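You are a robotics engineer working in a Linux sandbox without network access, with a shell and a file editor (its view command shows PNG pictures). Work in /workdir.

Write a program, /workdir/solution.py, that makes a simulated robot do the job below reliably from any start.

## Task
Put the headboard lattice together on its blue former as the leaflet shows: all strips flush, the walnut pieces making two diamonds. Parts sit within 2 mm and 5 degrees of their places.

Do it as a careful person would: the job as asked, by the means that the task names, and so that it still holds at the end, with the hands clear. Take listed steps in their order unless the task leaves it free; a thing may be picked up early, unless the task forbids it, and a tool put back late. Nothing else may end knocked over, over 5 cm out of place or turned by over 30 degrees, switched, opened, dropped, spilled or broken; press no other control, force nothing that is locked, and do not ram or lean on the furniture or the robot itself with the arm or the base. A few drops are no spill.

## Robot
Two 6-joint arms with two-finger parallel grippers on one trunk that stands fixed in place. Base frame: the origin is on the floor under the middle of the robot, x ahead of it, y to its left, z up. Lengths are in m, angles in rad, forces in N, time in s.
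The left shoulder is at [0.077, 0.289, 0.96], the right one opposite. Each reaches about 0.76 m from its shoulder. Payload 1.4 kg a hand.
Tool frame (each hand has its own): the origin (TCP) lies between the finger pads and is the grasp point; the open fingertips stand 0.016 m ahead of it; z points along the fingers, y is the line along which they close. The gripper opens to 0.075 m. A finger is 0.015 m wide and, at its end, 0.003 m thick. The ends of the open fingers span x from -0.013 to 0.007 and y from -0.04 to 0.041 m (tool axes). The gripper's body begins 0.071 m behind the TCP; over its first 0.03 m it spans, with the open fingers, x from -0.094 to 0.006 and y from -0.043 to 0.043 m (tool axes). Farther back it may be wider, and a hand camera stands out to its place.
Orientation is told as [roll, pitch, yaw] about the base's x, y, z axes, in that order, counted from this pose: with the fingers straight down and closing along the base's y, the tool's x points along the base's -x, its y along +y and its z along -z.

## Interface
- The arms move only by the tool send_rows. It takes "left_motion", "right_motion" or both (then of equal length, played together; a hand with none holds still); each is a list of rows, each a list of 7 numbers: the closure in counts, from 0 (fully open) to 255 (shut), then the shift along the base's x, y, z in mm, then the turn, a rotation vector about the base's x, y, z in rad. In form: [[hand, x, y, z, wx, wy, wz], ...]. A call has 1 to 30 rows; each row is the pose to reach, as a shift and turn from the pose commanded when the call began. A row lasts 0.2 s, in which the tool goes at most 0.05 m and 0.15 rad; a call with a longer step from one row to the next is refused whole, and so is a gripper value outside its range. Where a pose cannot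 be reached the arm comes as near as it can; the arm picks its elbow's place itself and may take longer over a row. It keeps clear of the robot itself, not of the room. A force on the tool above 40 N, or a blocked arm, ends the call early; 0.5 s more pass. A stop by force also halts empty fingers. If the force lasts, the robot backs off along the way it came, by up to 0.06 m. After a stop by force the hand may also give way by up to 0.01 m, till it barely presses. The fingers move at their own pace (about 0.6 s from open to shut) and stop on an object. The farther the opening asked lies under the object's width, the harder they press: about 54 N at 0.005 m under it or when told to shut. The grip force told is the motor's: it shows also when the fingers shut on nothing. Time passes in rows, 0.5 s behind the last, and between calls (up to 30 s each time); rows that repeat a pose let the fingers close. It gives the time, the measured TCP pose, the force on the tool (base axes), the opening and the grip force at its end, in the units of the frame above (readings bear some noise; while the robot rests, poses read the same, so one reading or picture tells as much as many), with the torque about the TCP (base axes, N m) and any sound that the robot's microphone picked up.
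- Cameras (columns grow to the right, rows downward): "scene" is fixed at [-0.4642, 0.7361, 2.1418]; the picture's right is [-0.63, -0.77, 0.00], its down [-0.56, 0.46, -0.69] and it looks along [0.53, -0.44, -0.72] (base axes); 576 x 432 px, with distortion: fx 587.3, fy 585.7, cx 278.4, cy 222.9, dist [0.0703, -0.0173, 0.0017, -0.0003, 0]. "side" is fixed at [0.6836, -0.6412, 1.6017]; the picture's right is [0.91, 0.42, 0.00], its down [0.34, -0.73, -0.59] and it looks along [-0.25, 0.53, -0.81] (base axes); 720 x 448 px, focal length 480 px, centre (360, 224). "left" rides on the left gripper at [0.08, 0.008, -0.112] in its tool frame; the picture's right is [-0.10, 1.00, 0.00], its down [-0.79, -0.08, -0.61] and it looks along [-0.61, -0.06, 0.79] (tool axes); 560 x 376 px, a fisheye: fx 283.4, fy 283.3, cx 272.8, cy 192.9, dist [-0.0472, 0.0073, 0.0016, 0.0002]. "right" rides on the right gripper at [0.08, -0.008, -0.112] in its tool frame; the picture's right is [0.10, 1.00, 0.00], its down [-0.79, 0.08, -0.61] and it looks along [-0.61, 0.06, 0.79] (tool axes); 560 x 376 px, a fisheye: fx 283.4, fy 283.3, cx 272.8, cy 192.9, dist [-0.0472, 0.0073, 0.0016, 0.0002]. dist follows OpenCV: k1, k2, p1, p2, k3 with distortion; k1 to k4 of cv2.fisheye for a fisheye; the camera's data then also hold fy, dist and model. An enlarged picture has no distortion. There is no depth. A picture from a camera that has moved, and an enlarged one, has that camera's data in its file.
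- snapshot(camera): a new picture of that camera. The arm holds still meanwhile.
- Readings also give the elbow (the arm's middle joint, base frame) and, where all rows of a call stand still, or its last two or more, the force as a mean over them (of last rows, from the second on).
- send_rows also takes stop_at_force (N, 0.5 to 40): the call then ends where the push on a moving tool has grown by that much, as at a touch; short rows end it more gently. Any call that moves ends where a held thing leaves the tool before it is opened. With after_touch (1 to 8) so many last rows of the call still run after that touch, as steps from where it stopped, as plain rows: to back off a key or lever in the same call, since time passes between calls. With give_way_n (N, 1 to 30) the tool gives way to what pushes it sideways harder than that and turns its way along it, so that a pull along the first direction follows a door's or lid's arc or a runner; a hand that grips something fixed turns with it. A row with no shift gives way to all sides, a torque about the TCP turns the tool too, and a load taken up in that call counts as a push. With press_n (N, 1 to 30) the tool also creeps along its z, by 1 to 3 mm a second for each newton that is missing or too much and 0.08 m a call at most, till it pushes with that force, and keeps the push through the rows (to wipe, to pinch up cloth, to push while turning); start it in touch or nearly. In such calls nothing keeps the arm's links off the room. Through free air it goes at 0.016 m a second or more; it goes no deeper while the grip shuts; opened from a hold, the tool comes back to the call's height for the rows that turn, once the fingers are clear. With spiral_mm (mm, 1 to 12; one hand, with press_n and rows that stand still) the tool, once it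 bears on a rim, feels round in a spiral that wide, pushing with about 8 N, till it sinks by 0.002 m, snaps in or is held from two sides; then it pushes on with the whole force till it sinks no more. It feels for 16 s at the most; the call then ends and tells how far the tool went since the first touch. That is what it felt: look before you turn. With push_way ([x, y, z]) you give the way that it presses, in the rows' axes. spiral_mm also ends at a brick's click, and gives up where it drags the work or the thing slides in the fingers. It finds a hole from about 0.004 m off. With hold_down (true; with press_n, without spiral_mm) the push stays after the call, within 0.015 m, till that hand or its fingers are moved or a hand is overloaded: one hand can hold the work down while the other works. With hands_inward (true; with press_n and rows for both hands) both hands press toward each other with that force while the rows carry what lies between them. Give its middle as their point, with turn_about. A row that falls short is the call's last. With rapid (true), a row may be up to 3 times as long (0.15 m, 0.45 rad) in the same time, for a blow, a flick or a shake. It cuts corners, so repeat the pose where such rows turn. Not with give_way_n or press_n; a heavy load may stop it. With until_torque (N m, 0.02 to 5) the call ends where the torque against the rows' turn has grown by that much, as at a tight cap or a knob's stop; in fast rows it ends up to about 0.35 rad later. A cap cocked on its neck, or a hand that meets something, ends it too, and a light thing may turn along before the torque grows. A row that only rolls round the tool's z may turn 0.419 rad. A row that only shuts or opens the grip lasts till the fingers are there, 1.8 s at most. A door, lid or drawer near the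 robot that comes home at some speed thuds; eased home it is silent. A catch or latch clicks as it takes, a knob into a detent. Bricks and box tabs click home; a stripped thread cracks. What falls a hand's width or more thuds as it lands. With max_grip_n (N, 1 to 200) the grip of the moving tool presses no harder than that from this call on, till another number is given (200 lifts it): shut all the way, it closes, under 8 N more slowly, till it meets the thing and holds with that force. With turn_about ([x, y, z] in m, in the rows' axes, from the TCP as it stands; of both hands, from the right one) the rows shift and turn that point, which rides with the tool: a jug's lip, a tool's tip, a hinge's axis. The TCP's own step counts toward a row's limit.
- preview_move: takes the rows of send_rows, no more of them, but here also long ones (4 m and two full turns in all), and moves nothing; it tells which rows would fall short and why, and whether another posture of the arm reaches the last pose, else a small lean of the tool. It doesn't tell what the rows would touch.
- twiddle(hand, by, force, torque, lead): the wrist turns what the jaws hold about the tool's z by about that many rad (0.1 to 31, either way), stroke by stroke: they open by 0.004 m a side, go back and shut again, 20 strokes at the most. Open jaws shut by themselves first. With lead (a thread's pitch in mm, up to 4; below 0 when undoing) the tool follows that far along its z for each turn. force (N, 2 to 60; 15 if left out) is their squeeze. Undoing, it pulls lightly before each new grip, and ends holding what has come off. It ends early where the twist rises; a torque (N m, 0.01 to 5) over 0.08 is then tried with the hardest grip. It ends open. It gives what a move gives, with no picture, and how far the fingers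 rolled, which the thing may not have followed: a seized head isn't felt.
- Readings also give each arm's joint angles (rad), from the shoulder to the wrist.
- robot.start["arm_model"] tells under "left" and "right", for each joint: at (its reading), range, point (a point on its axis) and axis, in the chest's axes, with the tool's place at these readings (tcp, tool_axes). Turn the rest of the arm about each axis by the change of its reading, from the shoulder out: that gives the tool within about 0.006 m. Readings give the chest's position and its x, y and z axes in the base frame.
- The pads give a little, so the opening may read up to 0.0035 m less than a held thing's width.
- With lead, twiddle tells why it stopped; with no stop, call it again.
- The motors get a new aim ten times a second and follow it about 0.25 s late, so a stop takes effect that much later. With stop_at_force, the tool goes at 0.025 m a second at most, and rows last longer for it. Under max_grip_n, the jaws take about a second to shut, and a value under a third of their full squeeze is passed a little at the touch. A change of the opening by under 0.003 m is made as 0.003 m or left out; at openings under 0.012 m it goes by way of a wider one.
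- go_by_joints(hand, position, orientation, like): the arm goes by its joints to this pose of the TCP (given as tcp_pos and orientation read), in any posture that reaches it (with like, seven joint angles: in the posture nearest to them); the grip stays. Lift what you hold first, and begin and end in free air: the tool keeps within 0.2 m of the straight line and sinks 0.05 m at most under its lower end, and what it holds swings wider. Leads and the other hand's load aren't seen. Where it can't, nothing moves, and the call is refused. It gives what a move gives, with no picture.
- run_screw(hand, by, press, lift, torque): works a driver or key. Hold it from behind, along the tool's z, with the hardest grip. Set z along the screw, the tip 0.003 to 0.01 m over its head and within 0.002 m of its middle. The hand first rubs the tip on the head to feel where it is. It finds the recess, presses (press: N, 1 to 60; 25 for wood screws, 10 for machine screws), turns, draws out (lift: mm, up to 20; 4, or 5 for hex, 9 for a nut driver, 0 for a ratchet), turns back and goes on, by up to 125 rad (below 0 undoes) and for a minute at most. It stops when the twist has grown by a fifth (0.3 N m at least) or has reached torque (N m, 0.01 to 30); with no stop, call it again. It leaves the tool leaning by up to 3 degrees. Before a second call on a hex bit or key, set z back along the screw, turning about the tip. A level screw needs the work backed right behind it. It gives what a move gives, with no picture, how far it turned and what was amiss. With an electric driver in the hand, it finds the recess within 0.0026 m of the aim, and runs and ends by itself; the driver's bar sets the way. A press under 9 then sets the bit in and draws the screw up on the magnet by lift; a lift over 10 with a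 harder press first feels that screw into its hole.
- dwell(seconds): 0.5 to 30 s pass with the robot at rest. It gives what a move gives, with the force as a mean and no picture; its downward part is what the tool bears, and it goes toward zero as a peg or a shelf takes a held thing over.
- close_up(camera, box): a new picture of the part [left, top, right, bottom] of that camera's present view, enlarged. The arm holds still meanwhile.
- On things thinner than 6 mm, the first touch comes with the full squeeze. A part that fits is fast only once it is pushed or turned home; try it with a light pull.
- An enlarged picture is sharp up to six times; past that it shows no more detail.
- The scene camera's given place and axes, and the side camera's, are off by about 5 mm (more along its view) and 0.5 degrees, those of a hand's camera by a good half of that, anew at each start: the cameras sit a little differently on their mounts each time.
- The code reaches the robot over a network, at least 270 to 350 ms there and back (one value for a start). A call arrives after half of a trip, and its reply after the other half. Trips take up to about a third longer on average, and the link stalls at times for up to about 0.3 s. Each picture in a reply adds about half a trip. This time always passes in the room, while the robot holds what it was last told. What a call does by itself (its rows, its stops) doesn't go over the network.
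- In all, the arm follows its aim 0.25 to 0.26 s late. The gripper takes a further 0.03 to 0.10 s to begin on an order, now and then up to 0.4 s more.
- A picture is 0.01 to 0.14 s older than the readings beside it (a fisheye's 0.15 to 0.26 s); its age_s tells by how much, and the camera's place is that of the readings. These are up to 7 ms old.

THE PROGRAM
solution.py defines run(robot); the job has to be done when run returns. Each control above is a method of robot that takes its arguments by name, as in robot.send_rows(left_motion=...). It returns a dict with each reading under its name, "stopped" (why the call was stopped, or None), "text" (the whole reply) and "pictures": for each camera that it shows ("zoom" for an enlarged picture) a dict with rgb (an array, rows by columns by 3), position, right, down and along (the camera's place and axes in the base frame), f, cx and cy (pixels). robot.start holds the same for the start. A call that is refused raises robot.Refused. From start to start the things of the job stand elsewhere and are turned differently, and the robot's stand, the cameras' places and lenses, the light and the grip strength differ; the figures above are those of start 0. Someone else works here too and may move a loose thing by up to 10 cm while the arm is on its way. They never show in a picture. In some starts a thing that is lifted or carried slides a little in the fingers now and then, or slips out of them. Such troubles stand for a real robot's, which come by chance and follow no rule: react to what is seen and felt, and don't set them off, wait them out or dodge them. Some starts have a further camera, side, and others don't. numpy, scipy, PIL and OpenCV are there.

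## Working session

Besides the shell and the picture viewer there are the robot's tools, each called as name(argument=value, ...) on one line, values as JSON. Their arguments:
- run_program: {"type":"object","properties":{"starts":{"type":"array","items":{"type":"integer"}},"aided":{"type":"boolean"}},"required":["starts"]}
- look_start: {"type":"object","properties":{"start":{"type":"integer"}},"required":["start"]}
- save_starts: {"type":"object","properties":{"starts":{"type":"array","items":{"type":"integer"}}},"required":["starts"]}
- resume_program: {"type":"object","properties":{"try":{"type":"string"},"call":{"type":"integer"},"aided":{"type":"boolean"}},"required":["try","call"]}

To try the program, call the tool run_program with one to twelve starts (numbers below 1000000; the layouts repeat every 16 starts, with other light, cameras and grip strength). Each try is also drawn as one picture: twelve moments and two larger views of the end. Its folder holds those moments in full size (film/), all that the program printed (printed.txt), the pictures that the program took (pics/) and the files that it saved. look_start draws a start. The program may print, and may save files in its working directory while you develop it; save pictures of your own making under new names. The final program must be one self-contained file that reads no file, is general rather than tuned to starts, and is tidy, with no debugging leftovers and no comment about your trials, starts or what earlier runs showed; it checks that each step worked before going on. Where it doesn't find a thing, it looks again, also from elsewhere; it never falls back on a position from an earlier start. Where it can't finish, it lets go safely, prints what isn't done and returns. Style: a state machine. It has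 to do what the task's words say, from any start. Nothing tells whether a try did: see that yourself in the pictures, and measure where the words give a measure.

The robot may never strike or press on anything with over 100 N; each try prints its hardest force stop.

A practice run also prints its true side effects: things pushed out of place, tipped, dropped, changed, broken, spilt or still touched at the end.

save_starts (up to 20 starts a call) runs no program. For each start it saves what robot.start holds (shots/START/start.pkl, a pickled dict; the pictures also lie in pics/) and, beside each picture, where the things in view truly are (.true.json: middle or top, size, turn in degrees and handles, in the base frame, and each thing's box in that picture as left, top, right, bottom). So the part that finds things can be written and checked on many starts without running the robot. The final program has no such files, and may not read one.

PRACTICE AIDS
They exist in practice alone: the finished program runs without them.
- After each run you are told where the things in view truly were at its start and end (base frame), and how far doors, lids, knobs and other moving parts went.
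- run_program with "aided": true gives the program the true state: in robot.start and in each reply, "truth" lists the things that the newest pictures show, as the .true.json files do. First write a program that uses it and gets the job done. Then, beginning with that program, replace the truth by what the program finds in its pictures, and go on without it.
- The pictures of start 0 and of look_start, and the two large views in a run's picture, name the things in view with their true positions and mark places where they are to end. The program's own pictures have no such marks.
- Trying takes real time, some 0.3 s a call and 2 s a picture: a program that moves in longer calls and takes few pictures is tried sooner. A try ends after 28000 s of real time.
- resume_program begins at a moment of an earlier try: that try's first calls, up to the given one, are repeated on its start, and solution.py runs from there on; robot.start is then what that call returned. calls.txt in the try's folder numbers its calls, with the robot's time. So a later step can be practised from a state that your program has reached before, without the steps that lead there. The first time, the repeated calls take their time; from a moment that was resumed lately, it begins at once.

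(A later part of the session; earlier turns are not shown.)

View /workdir/v/m0.png

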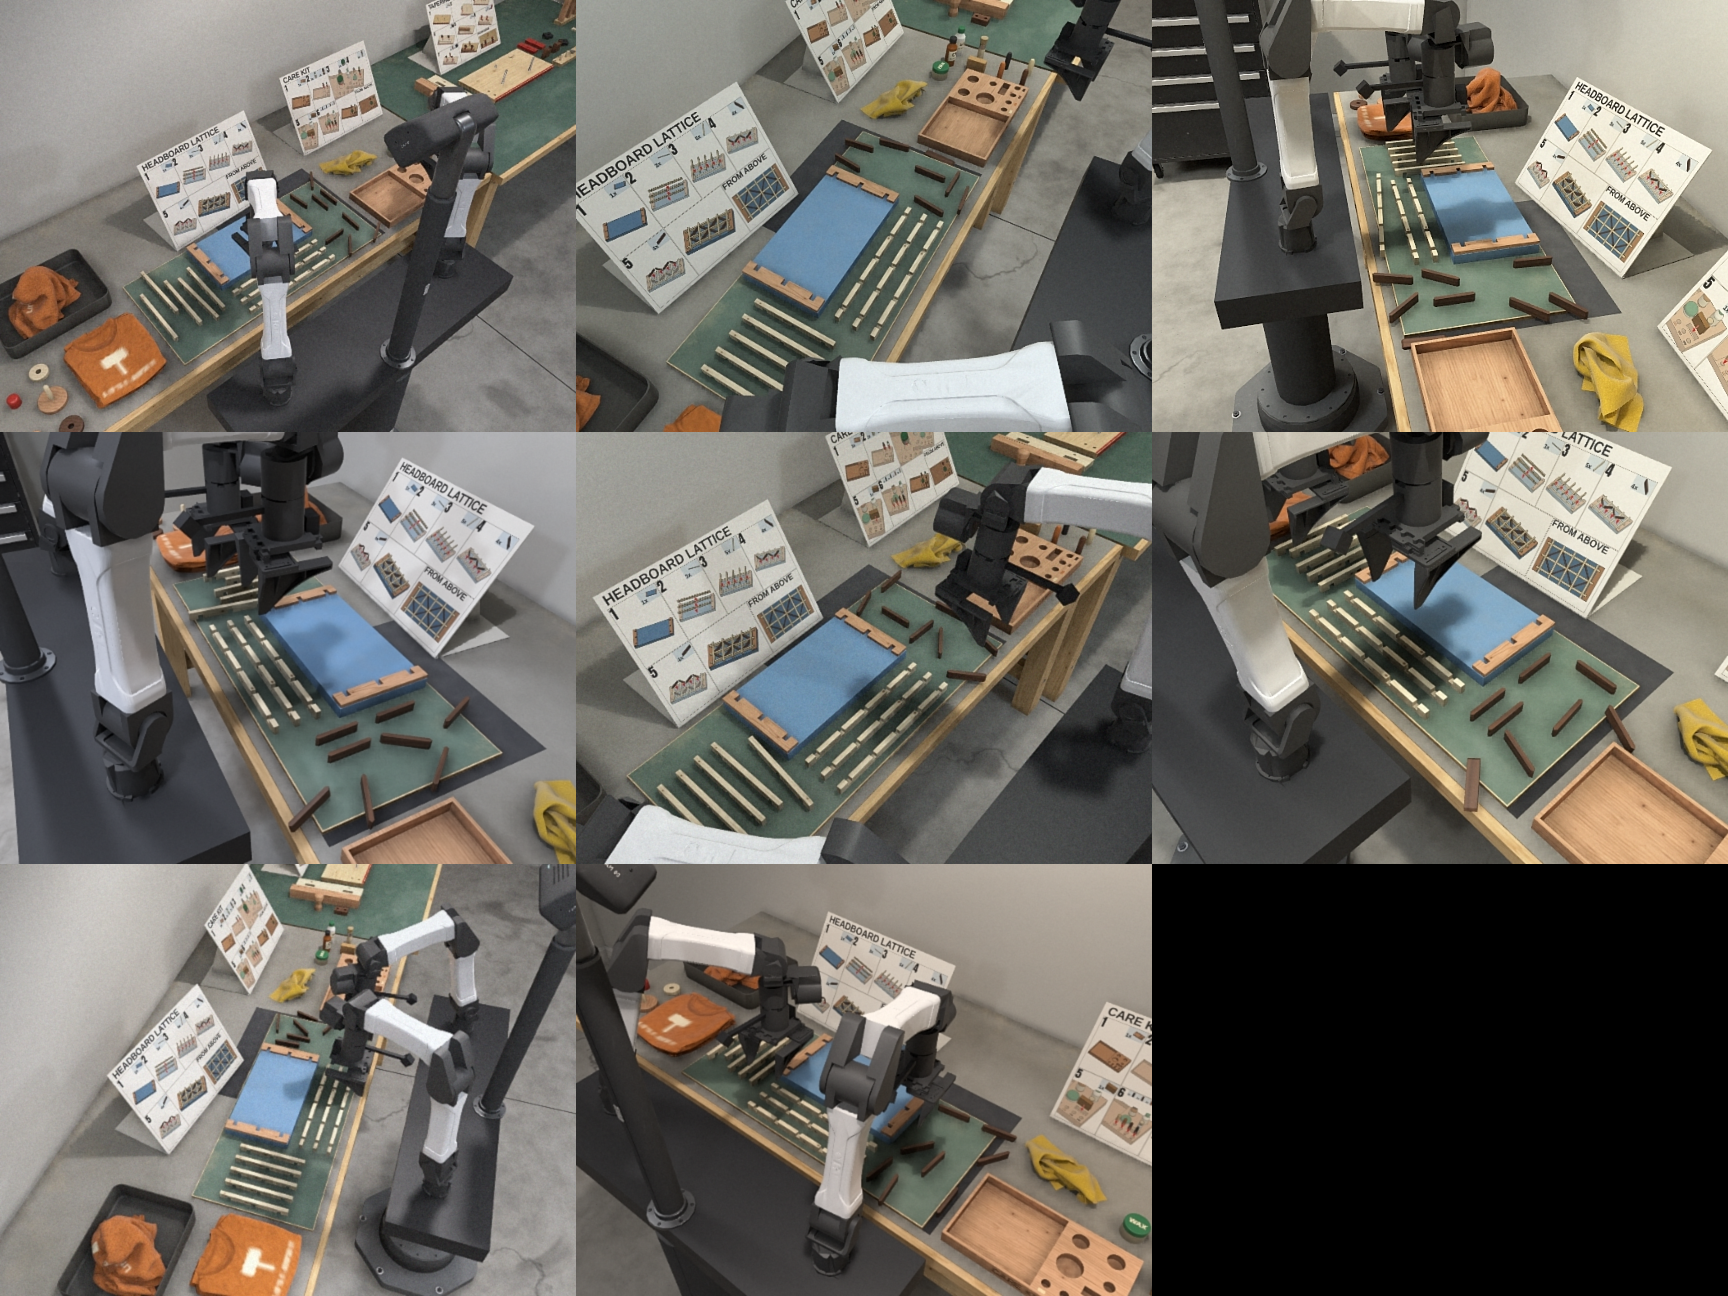

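View /workdir/v/m1.png

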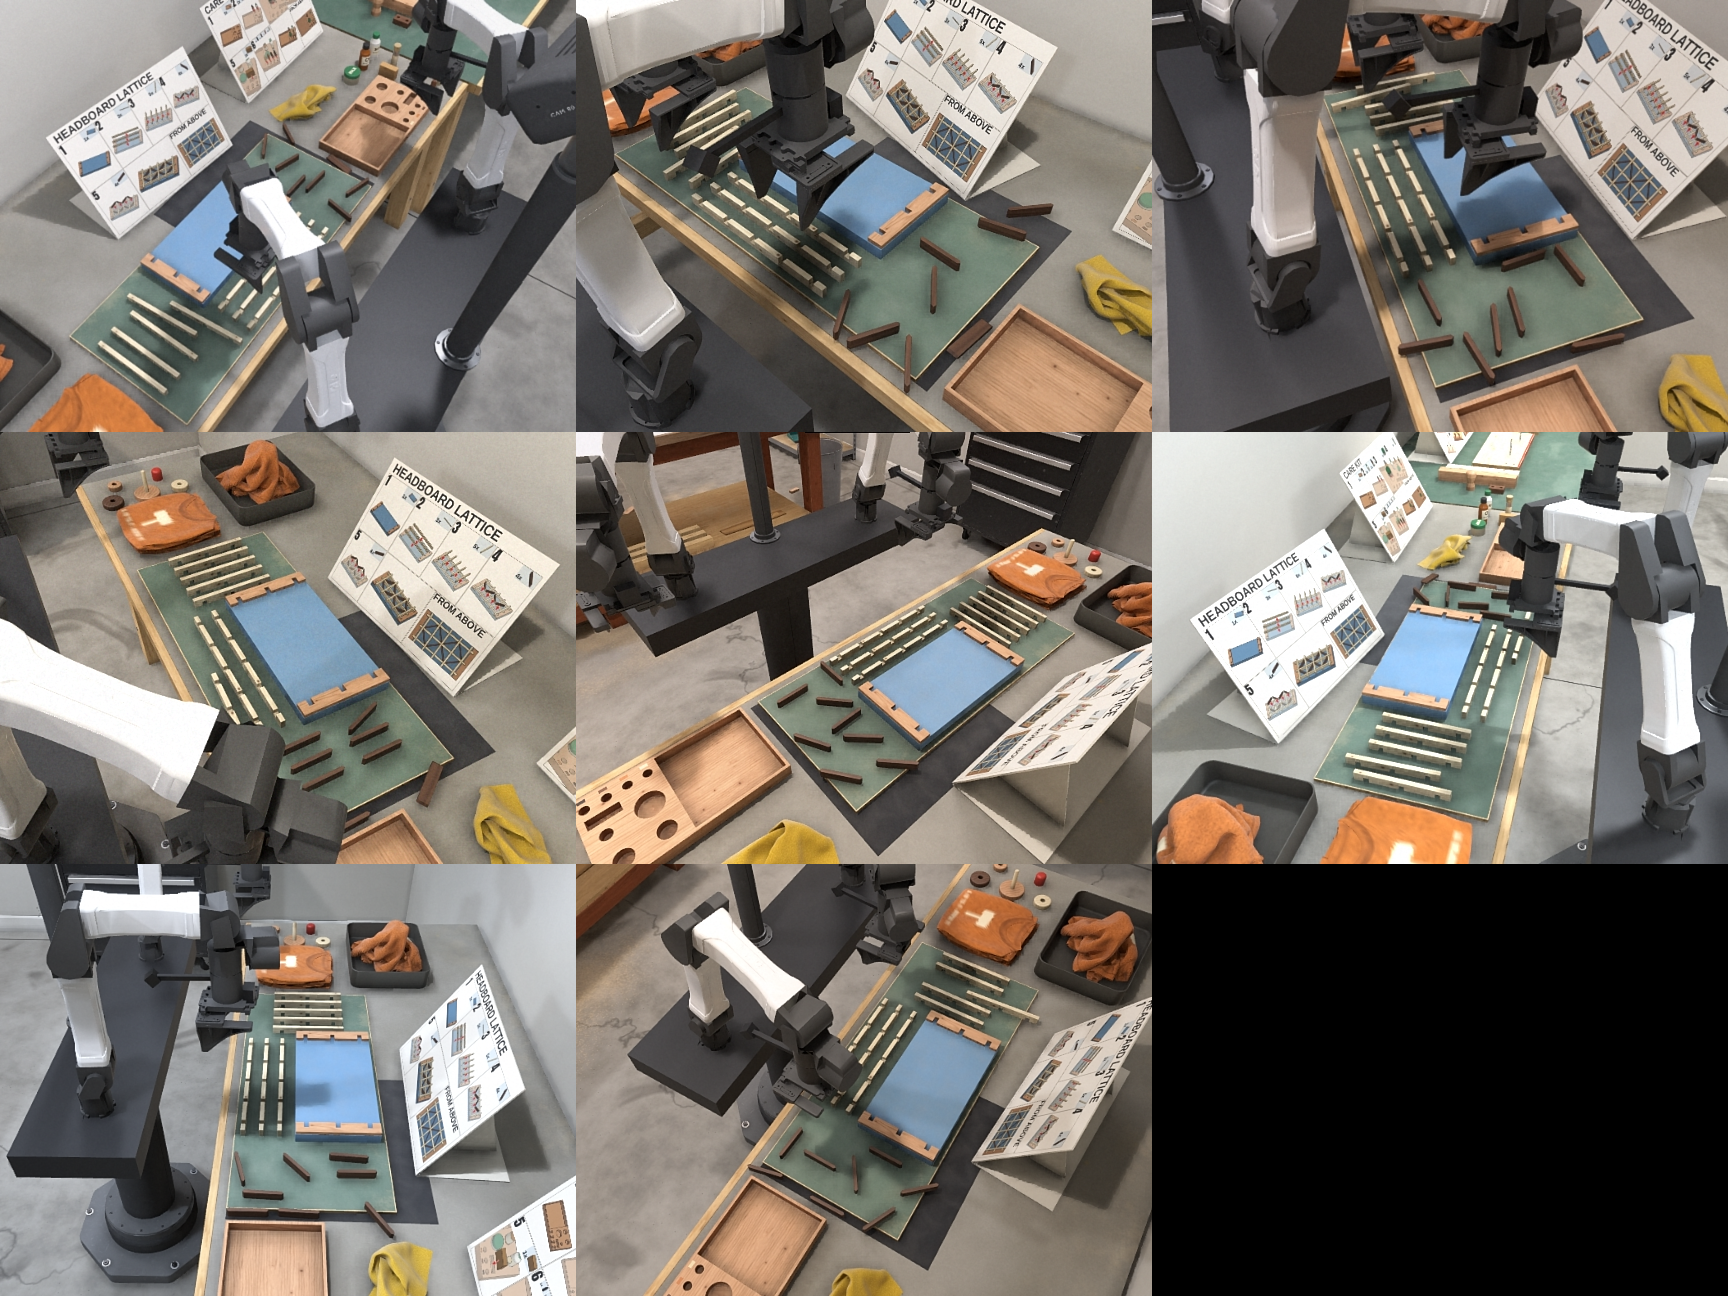

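```bash
cd /workdir; cat > lay2.py <<'E'
import json,glob,pickle,numpy as np,cv2
for s in range(16):
    d=pickle.load(open(f'shots/{s}/start.pkl','rb'))
    th={}
    for f in glob.glob(f'shots/{s}/pics/*.true.json'):
        for t in json.load(open(f))['things']:
            th[(t['name'],tuple(t['centre']))]=t
    print('start',s, [ (c,np.round(d['pictures'][c]['position'],2).tolist(),round(d['pictures'][c]['f'])) for c in ('scene','side')], d['pictures']['left']['f'],d['pictures']['left']['dist'])
    for k,t in th.items():
        if t['tilt']!=0 or t['centre'][2]!=0.749: print('    ',{a:b for a,b in t.items() if a not in('box','name')})
E
python3 lay2.py
cat > solution.py <<'E'
import numpy as np, cv2, pickle
def run(robot):
    def z(cam, box, name):
        r = robot.close_up(camera=cam, box=box)
        p = r['pictures']['zoom']
        print(name, {a:(b if a!='rgb' else b.shape) for a,b in p.items()}, r.get('clock'))
        print(list(r.keys()))
    r = robot.snapshot(camera='scene'); print(r['text']); print(list(r['pictures']))
    z('scene',[410,30,576,170],'leaf')
    z('scene',[380,100,540,240],'leaf2')
    z('scene',[420,150,520,230],'leaf3')
    z('scene',[180,220,320,320],'comb')
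    z('scene',[40,170,180,290],'long')
    z('scene',[100,60,240,170],'short')
    z('scene',[170,290,300,390],'diag')
    r = robot.snapshot(camera='left'); print(r['text']); print(list(r['pictures']))
    z('left',[200,80,340,174],'l')
    print(robot.start.get('truth'))
E
```

```text
start 0 [('scene', [-0.46, 0.74, 2.14], 587), ('side', [0.68, -0.64, 1.6], 480)] 283.4 [-0.0472  0.0073  0.0016  0.0002]
start 1 [('scene', [0.23, 0.54, 1.66], 498), ('side', [0.01, 1.03, 2.19], 615)] 283.4 [-0.0472  0.0073  0.0016  0.0002]
     {'centre': [0.497, -0.373, 0.734], 'size': [0.084, 0.008, 0.02], 'yaw': -4.0, 'tilt': 90, 'foot_top_z': [0.73, 0.738]}
start 2 [('scene', [0.12, -1.22, 1.52], 587), ('side', [0.8, -0.79, 1.36], 502)] 283.4 [-0.0472  0.0073  0.0016  0.0002]
     {'centre': [0.264, -0.481, 0.734], 'size': [0.084, 0.008, 0.02], 'yaw': 176.0, 'tilt': 90, 'foot_top_z': [0.73, 0.738]}
start 3 [('scene', [0.05, -0.74, 1.39], 496), ('side', [-0.22, -1.32, 1.79], 615)] 283.4 [-0.0472  0.0073  0.0016  0.0002]
     {'centre': [0.279, -0.375, 0.749], 'size': [0.084, 0.008, 0.02], 'yaw': 16.0, 'tilt': 13, 'foot_top_z': [0.729, 0.768]}
start 4 [('scene', [0.03, 0.44, 1.69], 577), ('side', [0.93, -0.6, 1.59], 461)] 283.4 [-0.0472  0.0073  0.0016  0.0002]
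start 5 [('scene', [-0.08, -0.72, 1.5], 568), ('side', [0.92, -0.62, 1.5], 520)] 283.4 [-0.0472  0.0073  0.0016  0.0002]
     {'centre': [0.513, -0.541, 0.745], 'size': [0.084, 0.008, 0.02], 'yaw': 64.0, 'tilt': 8, 'foot_top_z': [0.73, 0.76]}
     {'centre': [0.269, -0.45, 0.74], 'size': [0.084, 0.008, 0.02], 'yaw': 41.0, 'tilt': 98, 'foot_top_z': [0.728, 0.752]}
start 6 [('scene', [0.22, 1.15, 2.14], 587), ('side', [0.9, 0.36, 1.64], 483)] 283.4 [-0.0472  0.0073  0.0016  0.0002]
     {'centre': [0.561, -0.324, 0.74], 'size': [0.084, 0.008, 0.02], 'yaw': 165.0, 'tilt': 0, 'foot_top_z': [0.73, 0.75]}
start 7 [('scene', [-0.34, -0.65, 1.81], 587), ('side', [0.9, 0.18, 1.66], 459)] 283.4 [-0.0472  0.0073  0.0016  0.0002]
     {'centre': [0.365, -0.368, 0.74], 'size': [0.084, 0.008, 0.02], 'yaw': -180.0, 'tilt': 0, 'foot_top_z': [0.73, 0.75]}
     {'centre': [0.532, -0.388, 0.74], 'size': [0.084, 0.008, 0.02], 'yaw': 147.0, 'tilt': 0, 'foot_top_z': [0.73, 0.75]}
     {'centre': [0.603, -0.363, 0.748], 'size': [0.084, 0.008, 0.02], 'yaw': 110.0, 'tilt': 13, 'foot_top_z': [0.729, 0.767]}
start 8 [('scene', [-0.02, 0.58, 1.93], 572), ('side', [0.77, -0.52, 1.63], 427)] 283.4 [-0.0472  0.0073  0.0016  0.0002]
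     {'centre': [0.444, -0.38, 0.734], 'size': [0.084, 0.008, 0.02], 'yaw': 167.0, 'tilt': 90, 'foot_top_z': [0.73, 0.738]}
     {'centre': [0.618, -0.388, 0.74], 'size': [0.084, 0.008, 0.02], 'yaw': 145.0, 'tilt': 0, 'foot_top_z': [0.73, 0.75]}
start 9 [('scene', [-0.05, -0.69, 1.47], 587), ('side', [0.8, -0.78, 1.47], 478)] 283.4 [-0.0472  0.0073  0.0016  0.0002]
     {'centre': [0.737, -0.402, 0.74], 'size': [0.084, 0.008, 0.02], 'yaw': -40.0, 'tilt': 0, 'foot_top_z': [0.73, 0.75]}
     {'centre': [0.441, -0.476, 0.734], 'size': [0.084, 0.008, 0.02], 'yaw': 175.0, 'tilt': 90, 'foot_top_z': [0.73, 0.738]}
start 10 [('scene', [0.1, -0.74, 1.46], 543), ('side', [0.88, -0.53, 1.46], 516)] 283.4 [-0.0472  0.0073  0.0016  0.0002]
     {'centre': [0.48, -0.424, 0.74], 'size': [0.084, 0.008, 0.02], 'yaw': -7.0, 'tilt': 0, 'foot_top_z': [0.73, 0.75]}
start 11 [('scene', [0.23, -0.7, 1.57], 533), ('side', [0.77, 0.73, 1.44], 535)] 283.4 [-0.0472  0.0073  0.0016  0.0002]
     {'centre': [0.486, -0.431, 0.74], 'size': [0.084, 0.008, 0.02], 'yaw': -179.0, 'tilt': 0, 'foot_top_z': [0.73, 0.75]}
     {'centre': [0.651, -0.43, 0.739], 'size': [0.084, 0.008, 0.02], 'yaw': -146.0, 'tilt': 99, 'foot_top_z': [0.729, 0.749]}
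start 12 [('scene', [1.0, -0.55, 1.5], 429), ('side', [-0.49, -0.96, 1.95], 615)] 283.4 [-0.0472  0.0073  0.0016  0.0002]
start 13 [('scene', [0.25, 0.93, 1.62], 587), ('side', [0.12, 1.67, 2.12], 615)] 283.4 [-0.0472  0.0073  0.0016  0.0002]
     {'centre': [0.51, -0.472, 0.734], 'size': [0.084, 0.008, 0.02], 'yaw': 2.0, 'tilt': 90, 'foot_top_z': [0.73, 0.738]}
     {'centre': [0.66, -0.46, 0.743], 'size': [0.084, 0.008, 0.02], 'yaw': 81.0, 'tilt': 92, 'foot_top_z': [0.729, 0.757]}
start 14 [('scene', [0.45, -1.14, 1.72], 587), ('side', [-0.07, -1.37, 1.96], 615)] 283.4 [-0.0472  0.0073  0.0016  0.0002]
     {'centre': [0.475, -0.47, 0.74], 'size': [0.084, 0.008, 0.02], 'yaw': -3.0, 'tilt': 0, 'foot_top_z': [0.73, 0.75]}
     {'centre': [0.374, -0.47, 0.74], 'size': [0.084, 0.008, 0.02], 'yaw': 180.0, 'tilt': 0, 'foot_top_z': [0.73, 0.75]}
     {'centre': [0.631, -0.483, 0.745], 'size': [0.084, 0.008, 0.02], 'yaw': -53.0, 'tilt': 9, 'foot_top_z': [0.729, 0.761]}
start 15 [('scene', [0.72, -0.79, 1.94], 587), ('side', [0.03, 0.58, 1.94], 615)] 283.4 [-0.0472  0.0073  0.0016  0.0002]
     {'centre': [0.3, -0.476, 0.74], 'size': [0.084, 0.008, 0.02], 'yaw': -167.0, 'tilt': 0, 'foot_top_z': [0.73, 0.75]}
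     {'centre': [0.458, -0.474, 0.74], 'size': [0.084, 0.008, 0.02], 'yaw': 1.0, 'tilt': 0, 'foot_top_z': [0.73, 0.75]}
```

run_program(starts=[11], aided=true)

```text
start 11: the program ran to its end; ended at 5 s after 10 calls; force stops 0; side effects: none; picture: runs/002_start11/film.png
truly, at the start (base frame, m): long lattice strip middle [0.404, -0.215, 0.749], turned 87.0 degrees; long lattice strip middle [0.441, -0.05, 0.749], turned -90.0 degrees; long lattice strip middle [0.482, -0.05, 0.749], turned -90.0 degrees; short lattice strip middle [0.55, 0.166, 0.749], turned -90.0 degrees; short lattice strip middle [0.55, 0.206, 0.749], turned -90.0 degrees; short lattice strip middle [0.55, 0.246, 0.749], turned -90.0 degrees; short lattice strip middle [0.55, 0.286, 0.749], turned -90.0 degrees; short lattice strip middle [0.55, 0.326, 0.749], turned -90.0 degrees; walnut diagonal middle [0.49, -0.266, 0.749], turned 0.0 degrees; walnut diagonal middle [0.49, -0.306, 0.749], turned 0.0 degrees; walnut diagonal middle [0.49, -0.346, 0.749], turned 0.0 degrees; walnut diagonal middle [0.486, -0.431, 0.74], turned -179.0 degrees; walnut diagonal middle [0.619, -0.271, 0.749], turned 20.0 degrees; walnut diagonal middle [0.61, -0.306, 0.749], turned 0.0 degrees; walnut diagonal middle [0.61, -0.346, 0.749], turned 0.0 degrees; walnut diagonal middle [0.651, -0.43, 0.739], turned -146.0 degrees
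truly, at the end (base frame, m): long lattice strip middle [0.404, -0.215, 0.749], turned 87.0 degrees; long lattice strip middle [0.441, -0.05, 0.749], turned -90.0 degrees; long lattice strip middle [0.482, -0.05, 0.749], turned -90.0 degrees; short lattice strip middle [0.55, 0.166, 0.749], turned -90.0 degrees; short lattice strip middle [0.55, 0.206, 0.749], turned -90.0 degrees; short lattice strip middle [0.55, 0.246, 0.749], turned -90.0 degrees; short lattice strip middle [0.55, 0.286, 0.749], turned -90.0 degrees; short lattice strip middle [0.55, 0.326, 0.749], turned -90.0 degrees; walnut diagonal middle [0.49, -0.266, 0.749], turned 0.0 degrees; walnut diagonal middle [0.49, -0.306, 0.749], turned 0.0 degrees; walnut diagonal middle [0.49, -0.346, 0.749], turned 0.0 degrees; walnut diagonal middle [0.486, -0.431, 0.74], turned -179.0 degrees; walnut diagonal middle [0.619, -0.271, 0.749], turned 20.0 degrees; walnut diagonal middle [0.61, -0.306, 0.749], turned 0.0 degrees; walnut diagonal middle [0.61, -0.346, 0.749], turned 0.0 degrees; walnut diagonal middle [0.651, -0.43, 0.739], turned -146.0 degrees
, 'cy': 540.9, 'age_s': 0.234, 'rgb': (560, 560, 3)} None
['stopped', 'text', '3.66 times; it has an f, cx and cy of its own', 'truth', 'pictures']
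[{'name': 'long lattice strip', 'centre': [0.404, -0.215, 0.749], 'size': [0.33, 0.01, 0.02], 'yaw': 87.0, 'tilt': 0, 'foot_top_z': [0.739, 0.759]}, {'name': 'long lattice strip', 'centre': [0.441, -0.05, 0.749], 'size': [0.33, 0.01, 0.02], 'yaw': -90.0, 'tilt': 0, 'foot_top_z': [0.739, 0.759]}, {'name': 'long lattice strip', 'centre': [0.482, -0.05, 0.749], 'size': [0.33, 0.01, 0.02], 'yaw': -90.0, 'tilt': 0, 'foot_top_z': [0.739, 0.759]}, {'name': 'short lattice strip', 'centre': [0.55, 0.166, 0.749], 'size': [0.01, 0.19, 0.02], 'yaw': -90.0, 'tilt': 0, 'foot_top_z': [0.739, 0.759]}, {'name': 'short lattice strip', 'centre': [0.55, 0.206, 0.749], 'size': [0.01, 0.19, 0.02], 'yaw': -90.0, 'tilt': 0, 'foot_top_z': [0.739, 0.759]}, {'name': 'short lattice strip', 'centre': [0.55, 0.246, 0.749], 'size': [0.01, 0.19, 0.02], 'yaw': -90.0, 'tilt': 0, 'foot_top_z': [0.739, 0.759]}, {'name': 'short lattice strip', 'centre': [0.55, 0.286, 0.749], 'size': [0.01, 0.19, 0.02], 'yaw': -90.0, 'tilt': 0, 'foot_top_z': [0.739, 0.759]}, {'name': 'short lattice strip', 'centre': [0.55, 0.326, 0.749], 'size': [0.01, 0.19, 0.02], 'yaw': -90.0, 'tilt': 0, 'foot_top_z': [0.739, 0.759]}, {'name': 'walnut diagonal', 'centre': [0.49, -0.266, 0.749], 'size': [0.084, 0.008, 0.02], 'yaw': 0.0, 'tilt': 0, 'foot_top_z': [0.739, 0.759]}, {'name': 'walnut diagonal', 'centre': [0.49, -0.306, 0.749], 'size': [0.084, 0.008, 0.02], 'yaw': 0.0, 'tilt': 0, 'foot_top_z': [0.739, 0.759]}, {'name': 'walnut diagonal', 'centre': [0.49, -0.346, 0.749], 'size': [0.084, 0.008, 0.02], 'yaw': 0.0, 'tilt': 0, 'foot_top_z': [0.739, 0.759]}, {'name': 'walnut diagonal', 'centre': [0.486, -0.431, 0.74], 'size': [0.084, 0.008, 0.02], 'yaw': -179.0, 'tilt': 0, 'foot_top_z': [0.73, 0.75]}, {'name': 'walnut diagonal', 'centre':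 [0.619, -0.271, 0.749], 'size': [0.084, 0.008, 0.02], 'yaw': 20.0, 'tilt': 0, 'foot_top_z': [0.739, 0.759]}, {'name': 'walnut diagonal', 'centre': [0.61, -0.306, 0.749], 'size': [0.084, 0.008, 0.02], 'yaw': 0.0, 'tilt': 0, 'foot_top_z': [0.739, 0.759]}, {'name': 'walnut diagonal', 'centre': [0.61, -0.346, 0.749], 'size': [0.084, 0.008, 0.02], 'yaw': 0.0, 'tilt': 0, 'foot_top_z': [0.739, 0.759]}, {'name': 'walnut diagonal', 'centre': [0.651, -0.43, 0.739], 'size': [0.084, 0.008, 0.02], 'yaw': -146.0, 'tilt': 99, 'foot_top_z': [0.729, 0.749]}]
```

```bash
cd /workdir; ls -R runs/002_start11; cat runs/002_start11/calls.txt; cut -c1-600 runs/002_start11/printed.txt
```

```text
runs/002_start11:
calls.txt
film
film.png
pics
printed.txt
solution.py

runs/002_start11/film:
00_0s.png
01_0s.png
02_0s.png
03_0s.png
04_0s.png
05_0s.png
06_0s.png
07_0s.png
08_0s.png
09_5s.png
10_5s.png
11_5s.png

runs/002_start11/pics:
000_left.json
000_left.png
000_right.json
000_right.png
000_scene.json
000_scene.png
000_side.json
000_side.png
001_scene.json
001_scene.png
002_zoom.json
002_zoom.png
003_zoom.json
003_zoom.png
004_zoom.json
004_zoom.png
005_zoom.json
005_zoom.png
006_zoom.json
006_zoom.png
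007_zoom.json
007_zoom.png
008_zoom.json
008_zoom.png
009_left.json
009_left.png
010_zoom.json
010_zoom.png
1 0.2 s snapshot
2 0.7 s close_up
3 1.2 s close_up
4 1.7 s close_up
5 2.1 s close_up
6 2.6 s close_up
7 3.1 s close_up
8 3.6 s close_up
9 4.1 s snapshot
10 4.6 s close_up
taken
['scene']
leaf {'position': array([ 0.2254, -0.7042,  1.5711]), 'right': array([ 0.8874, -0.461 ,  0.    ]), 'down': array([-0.3438, -0.6619, -0.6661]), 'along': array([ 0.307 ,  0.5911, -0.7459]), 'f': 1667.8, 'cx': -344.6, 'cy': 598.8, 'age_s': 0.115, 'rgb': (435, 576, 3)} None
['stopped', 'text', '3.13 times; it has an f, cx and cy of its own', 'truth', 'pictures']
leaf2 {'position': array([ 0.2254, -0.7042,  1.5711]), 'right': array([ 0.8874, -0.461 ,  0.    ]), 'down': array([-0.3438, -0.6619, -0.6661]), 'along': array([ 0.307 ,  0.5911, -0.7459]), 'f': 1660.0, 'cx': -270.7, 'cy': 381.9, 'age_s': 0.097, 'rgb': (435, 576, 3)} None
['stopped', 'text', '3.11 times; it has an f, cx and cy of its own', 'truth', 'pictures']
leaf3 {'position': array([ 0.2254, -0.7042,  1.5711]), 'right': array([ 0.8874, -0.461 ,  0.    ]), 'down': array([-0.3438, -0.6619, -0.6661]), 'along': array([ 0.307 ,  0.5911, -0.7459]), 'f': 2908.4, 'cx': -746.8, 'cy': 396.8, 'age_s': 0.089, 'rgb': (435, 576, 3)} None
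['stopped', 'text', '5.46 times; it has an f, cx and cy of its own', 'truth', 'pictures']
comb {'position': array([ 0.2254, -0.7042,  1.5711]), 'right': array([ 0.8874, -0.461 ,  0.    ]), 'down': array([-0.3438, -0.6619, -0.6661]), 'along': array([ 0.307 ,  0.5911, -0.7459]), 'f': 2197.1, 'cx': 404.5, 'cy': 23.7, 'age_s': 0.094, 'rgb': (435, 576, 3)} None
['stopped', 'text', '4.12 times; it has an f, cx and cy of its own', 'truth', 'pictures']
long {'position': array([ 0.2254, -0.7042,  1.5711]), 'right': array([ 0.8874, -0.461 ,  0.    ]), 'down': array([-0.3438, -0.6619, -0.6661]), 'along': array([ 0.307 ,  0.5911, -0.7459]), 'f': 1935.0, 'cx': 892.6, 'cy': 192.1, 'age_s': 0.096, 'rgb': (435, 576, 3)} None
['stopped', 'text', '3.63 times; it has an f, cx and cy of its own', 'truth', 'pictures']
short {'position': array([ 0.2254, -0.7042,  1.5711]), 'right': array([ 0.8874, -0.461 ,  0.    ]), 'down': array([-0.3438, -0.6619, -0.6661]), 'along': array([ 0.307 ,  0.5911, -0.7459]), 'f': 2113.7, 'cx': 714.4, 'cy': 644.1, 'age_s': 0.098, 'rgb': (435, 576, 3)} None
['stopped', 'text', '3.96 times; it has an f, cx and cy of its own', 'truth', 'pictures']
diag {'position': array([ 0.2254, -0.7042,  1.5711]), 'right': array([ 0.8874, -0.461 ,  0.    ]), 'down': array([-0.3438, -0.6619, -0.6661]), 'along': array([ 0.307 ,  0.5911, -0.7459]), 'f': 2338.2, 'cx': 477.2, 'cy': -293.7, 'age_s': 0.113, 'rgb': (435, 576, 3)} None
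['stopped', 'text', '4.39 times; it has an f, cx and cy of its own', 'truth', 'pictures']
taken
['left']
l {'position': array([0.2086, 0.4244, 1.0735]), 'right': array([0.0965, 0.9952, 0.0183]), 'down': array([ 0.7951, -0.0881,  0.6   ]), 'along': array([ 0.5987, -0.0434, -0.7998]), 'f': 1037.1, 'cx': 291.8, 'cy': 540.9, 'age_s': 0.234, 'rgb': (560, 560, 3)} None
['stopped', 'text', '3.66 times; it has an f, cx and cy of its own', 'truth', 'pictures']
[{'name': 'long lattice strip', 'centre': [0.404, -0.215, 0.749], 'size': [0.33, 0.01, 0.02], 'yaw': 87.0, 'tilt': 0, 'foot_top_z': [0.739, 0.759]}, {'name': 'long lattice strip', 'centre': [0.441, -0.05, 0.749], 'size': [0.33, 0.01, 0.02], 'yaw': -90.0, 'tilt': 0, 'foot_top_z': [0.739, 0.759]}, {'name': 'long lattice strip', 'centre': [0.482, -0.05, 0.749], 'size': [0.33, 0.01, 0.02], 'yaw': -90.0, 'tilt': 0, 'foot_top_z': [0.739, 0.759]}, {'name': 'short lattice strip', 'centre': [0.55, 0.166, 0.749], 'size': [0.01, 0.19, 0.02], 'yaw': -90.0, 'tilt': 0, 'foot_top_z': [0.739, 0.759]}, {'name'
```

View /workdir/runs/002_start11/film.png

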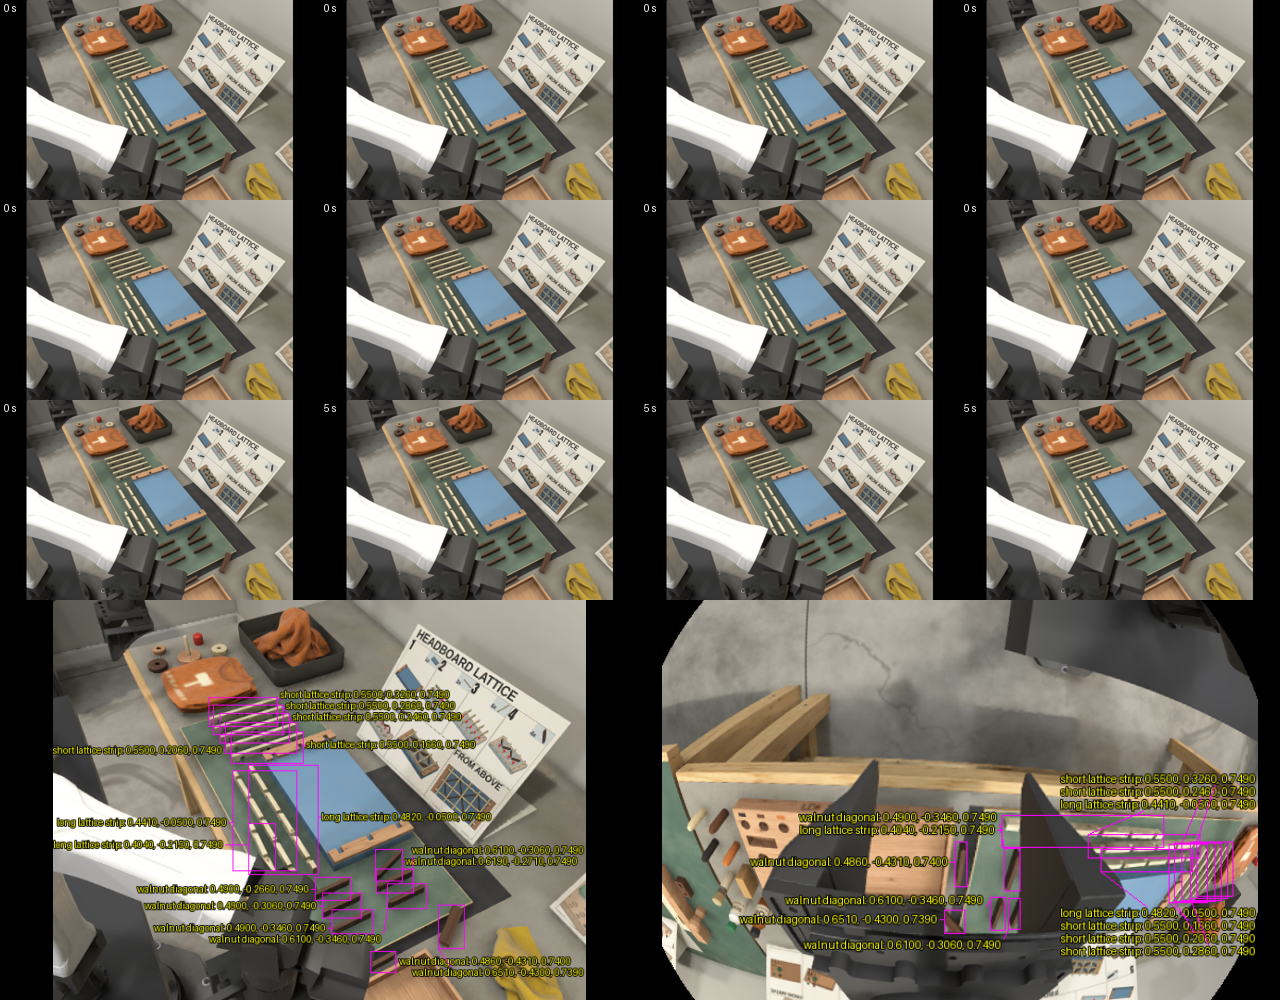

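```bash
cd /workdir; cat > mont.py <<'E'
import sys,cv2,numpy as np
def mont(fs,out,cols=3,scale=1.0):
    ims=[cv2.imread(f) if isinstance(f,str) else f for f in fs]
    ims=[cv2.resize(i,None,fx=scale,fy=scale,interpolation=cv2.INTER_CUBIC if scale>1 else cv2.INTER_AREA) for i in ims]
    h=max(i.shape[0] for i in ims); w=max(i.shape[1] for i in ims)
    rows=(len(ims)+cols-1)//cols
    M=np.zeros((rows*h,cols*w,3),np.uint8)
    for k,i in enumerate(ims):
        M[k//cols*h:k//cols*h+i.shape[0],k%cols*w:k%cols*w+i.shape[1]]=i
        if isinstance(fs[k],str): cv2.putText(M,fs[k].split('/')[-1][:-4],(k%cols*w+3,k//cols*h+14),0,0.5,(0,255,255),1)
    cv2.imwrite(out,M)
if __name__=='__main__':
    mont(sys.argv[4:],sys.argv[1],int(sys.argv[2]),float(sys.argv[3]))
E
P=runs/002_start11/pics; python3 mont.py v/a.png 2 1.4 $P/002_zoom.png $P/003_zoom.png $P/004_zoom.png $P/005_zoom.png;  python3 mont.py v/b.png 2 1.4 $P/006_zoom.png $P/007_zoom.png $P/008_zoom.png $P/009_left.png
```

```text
(no output)
```

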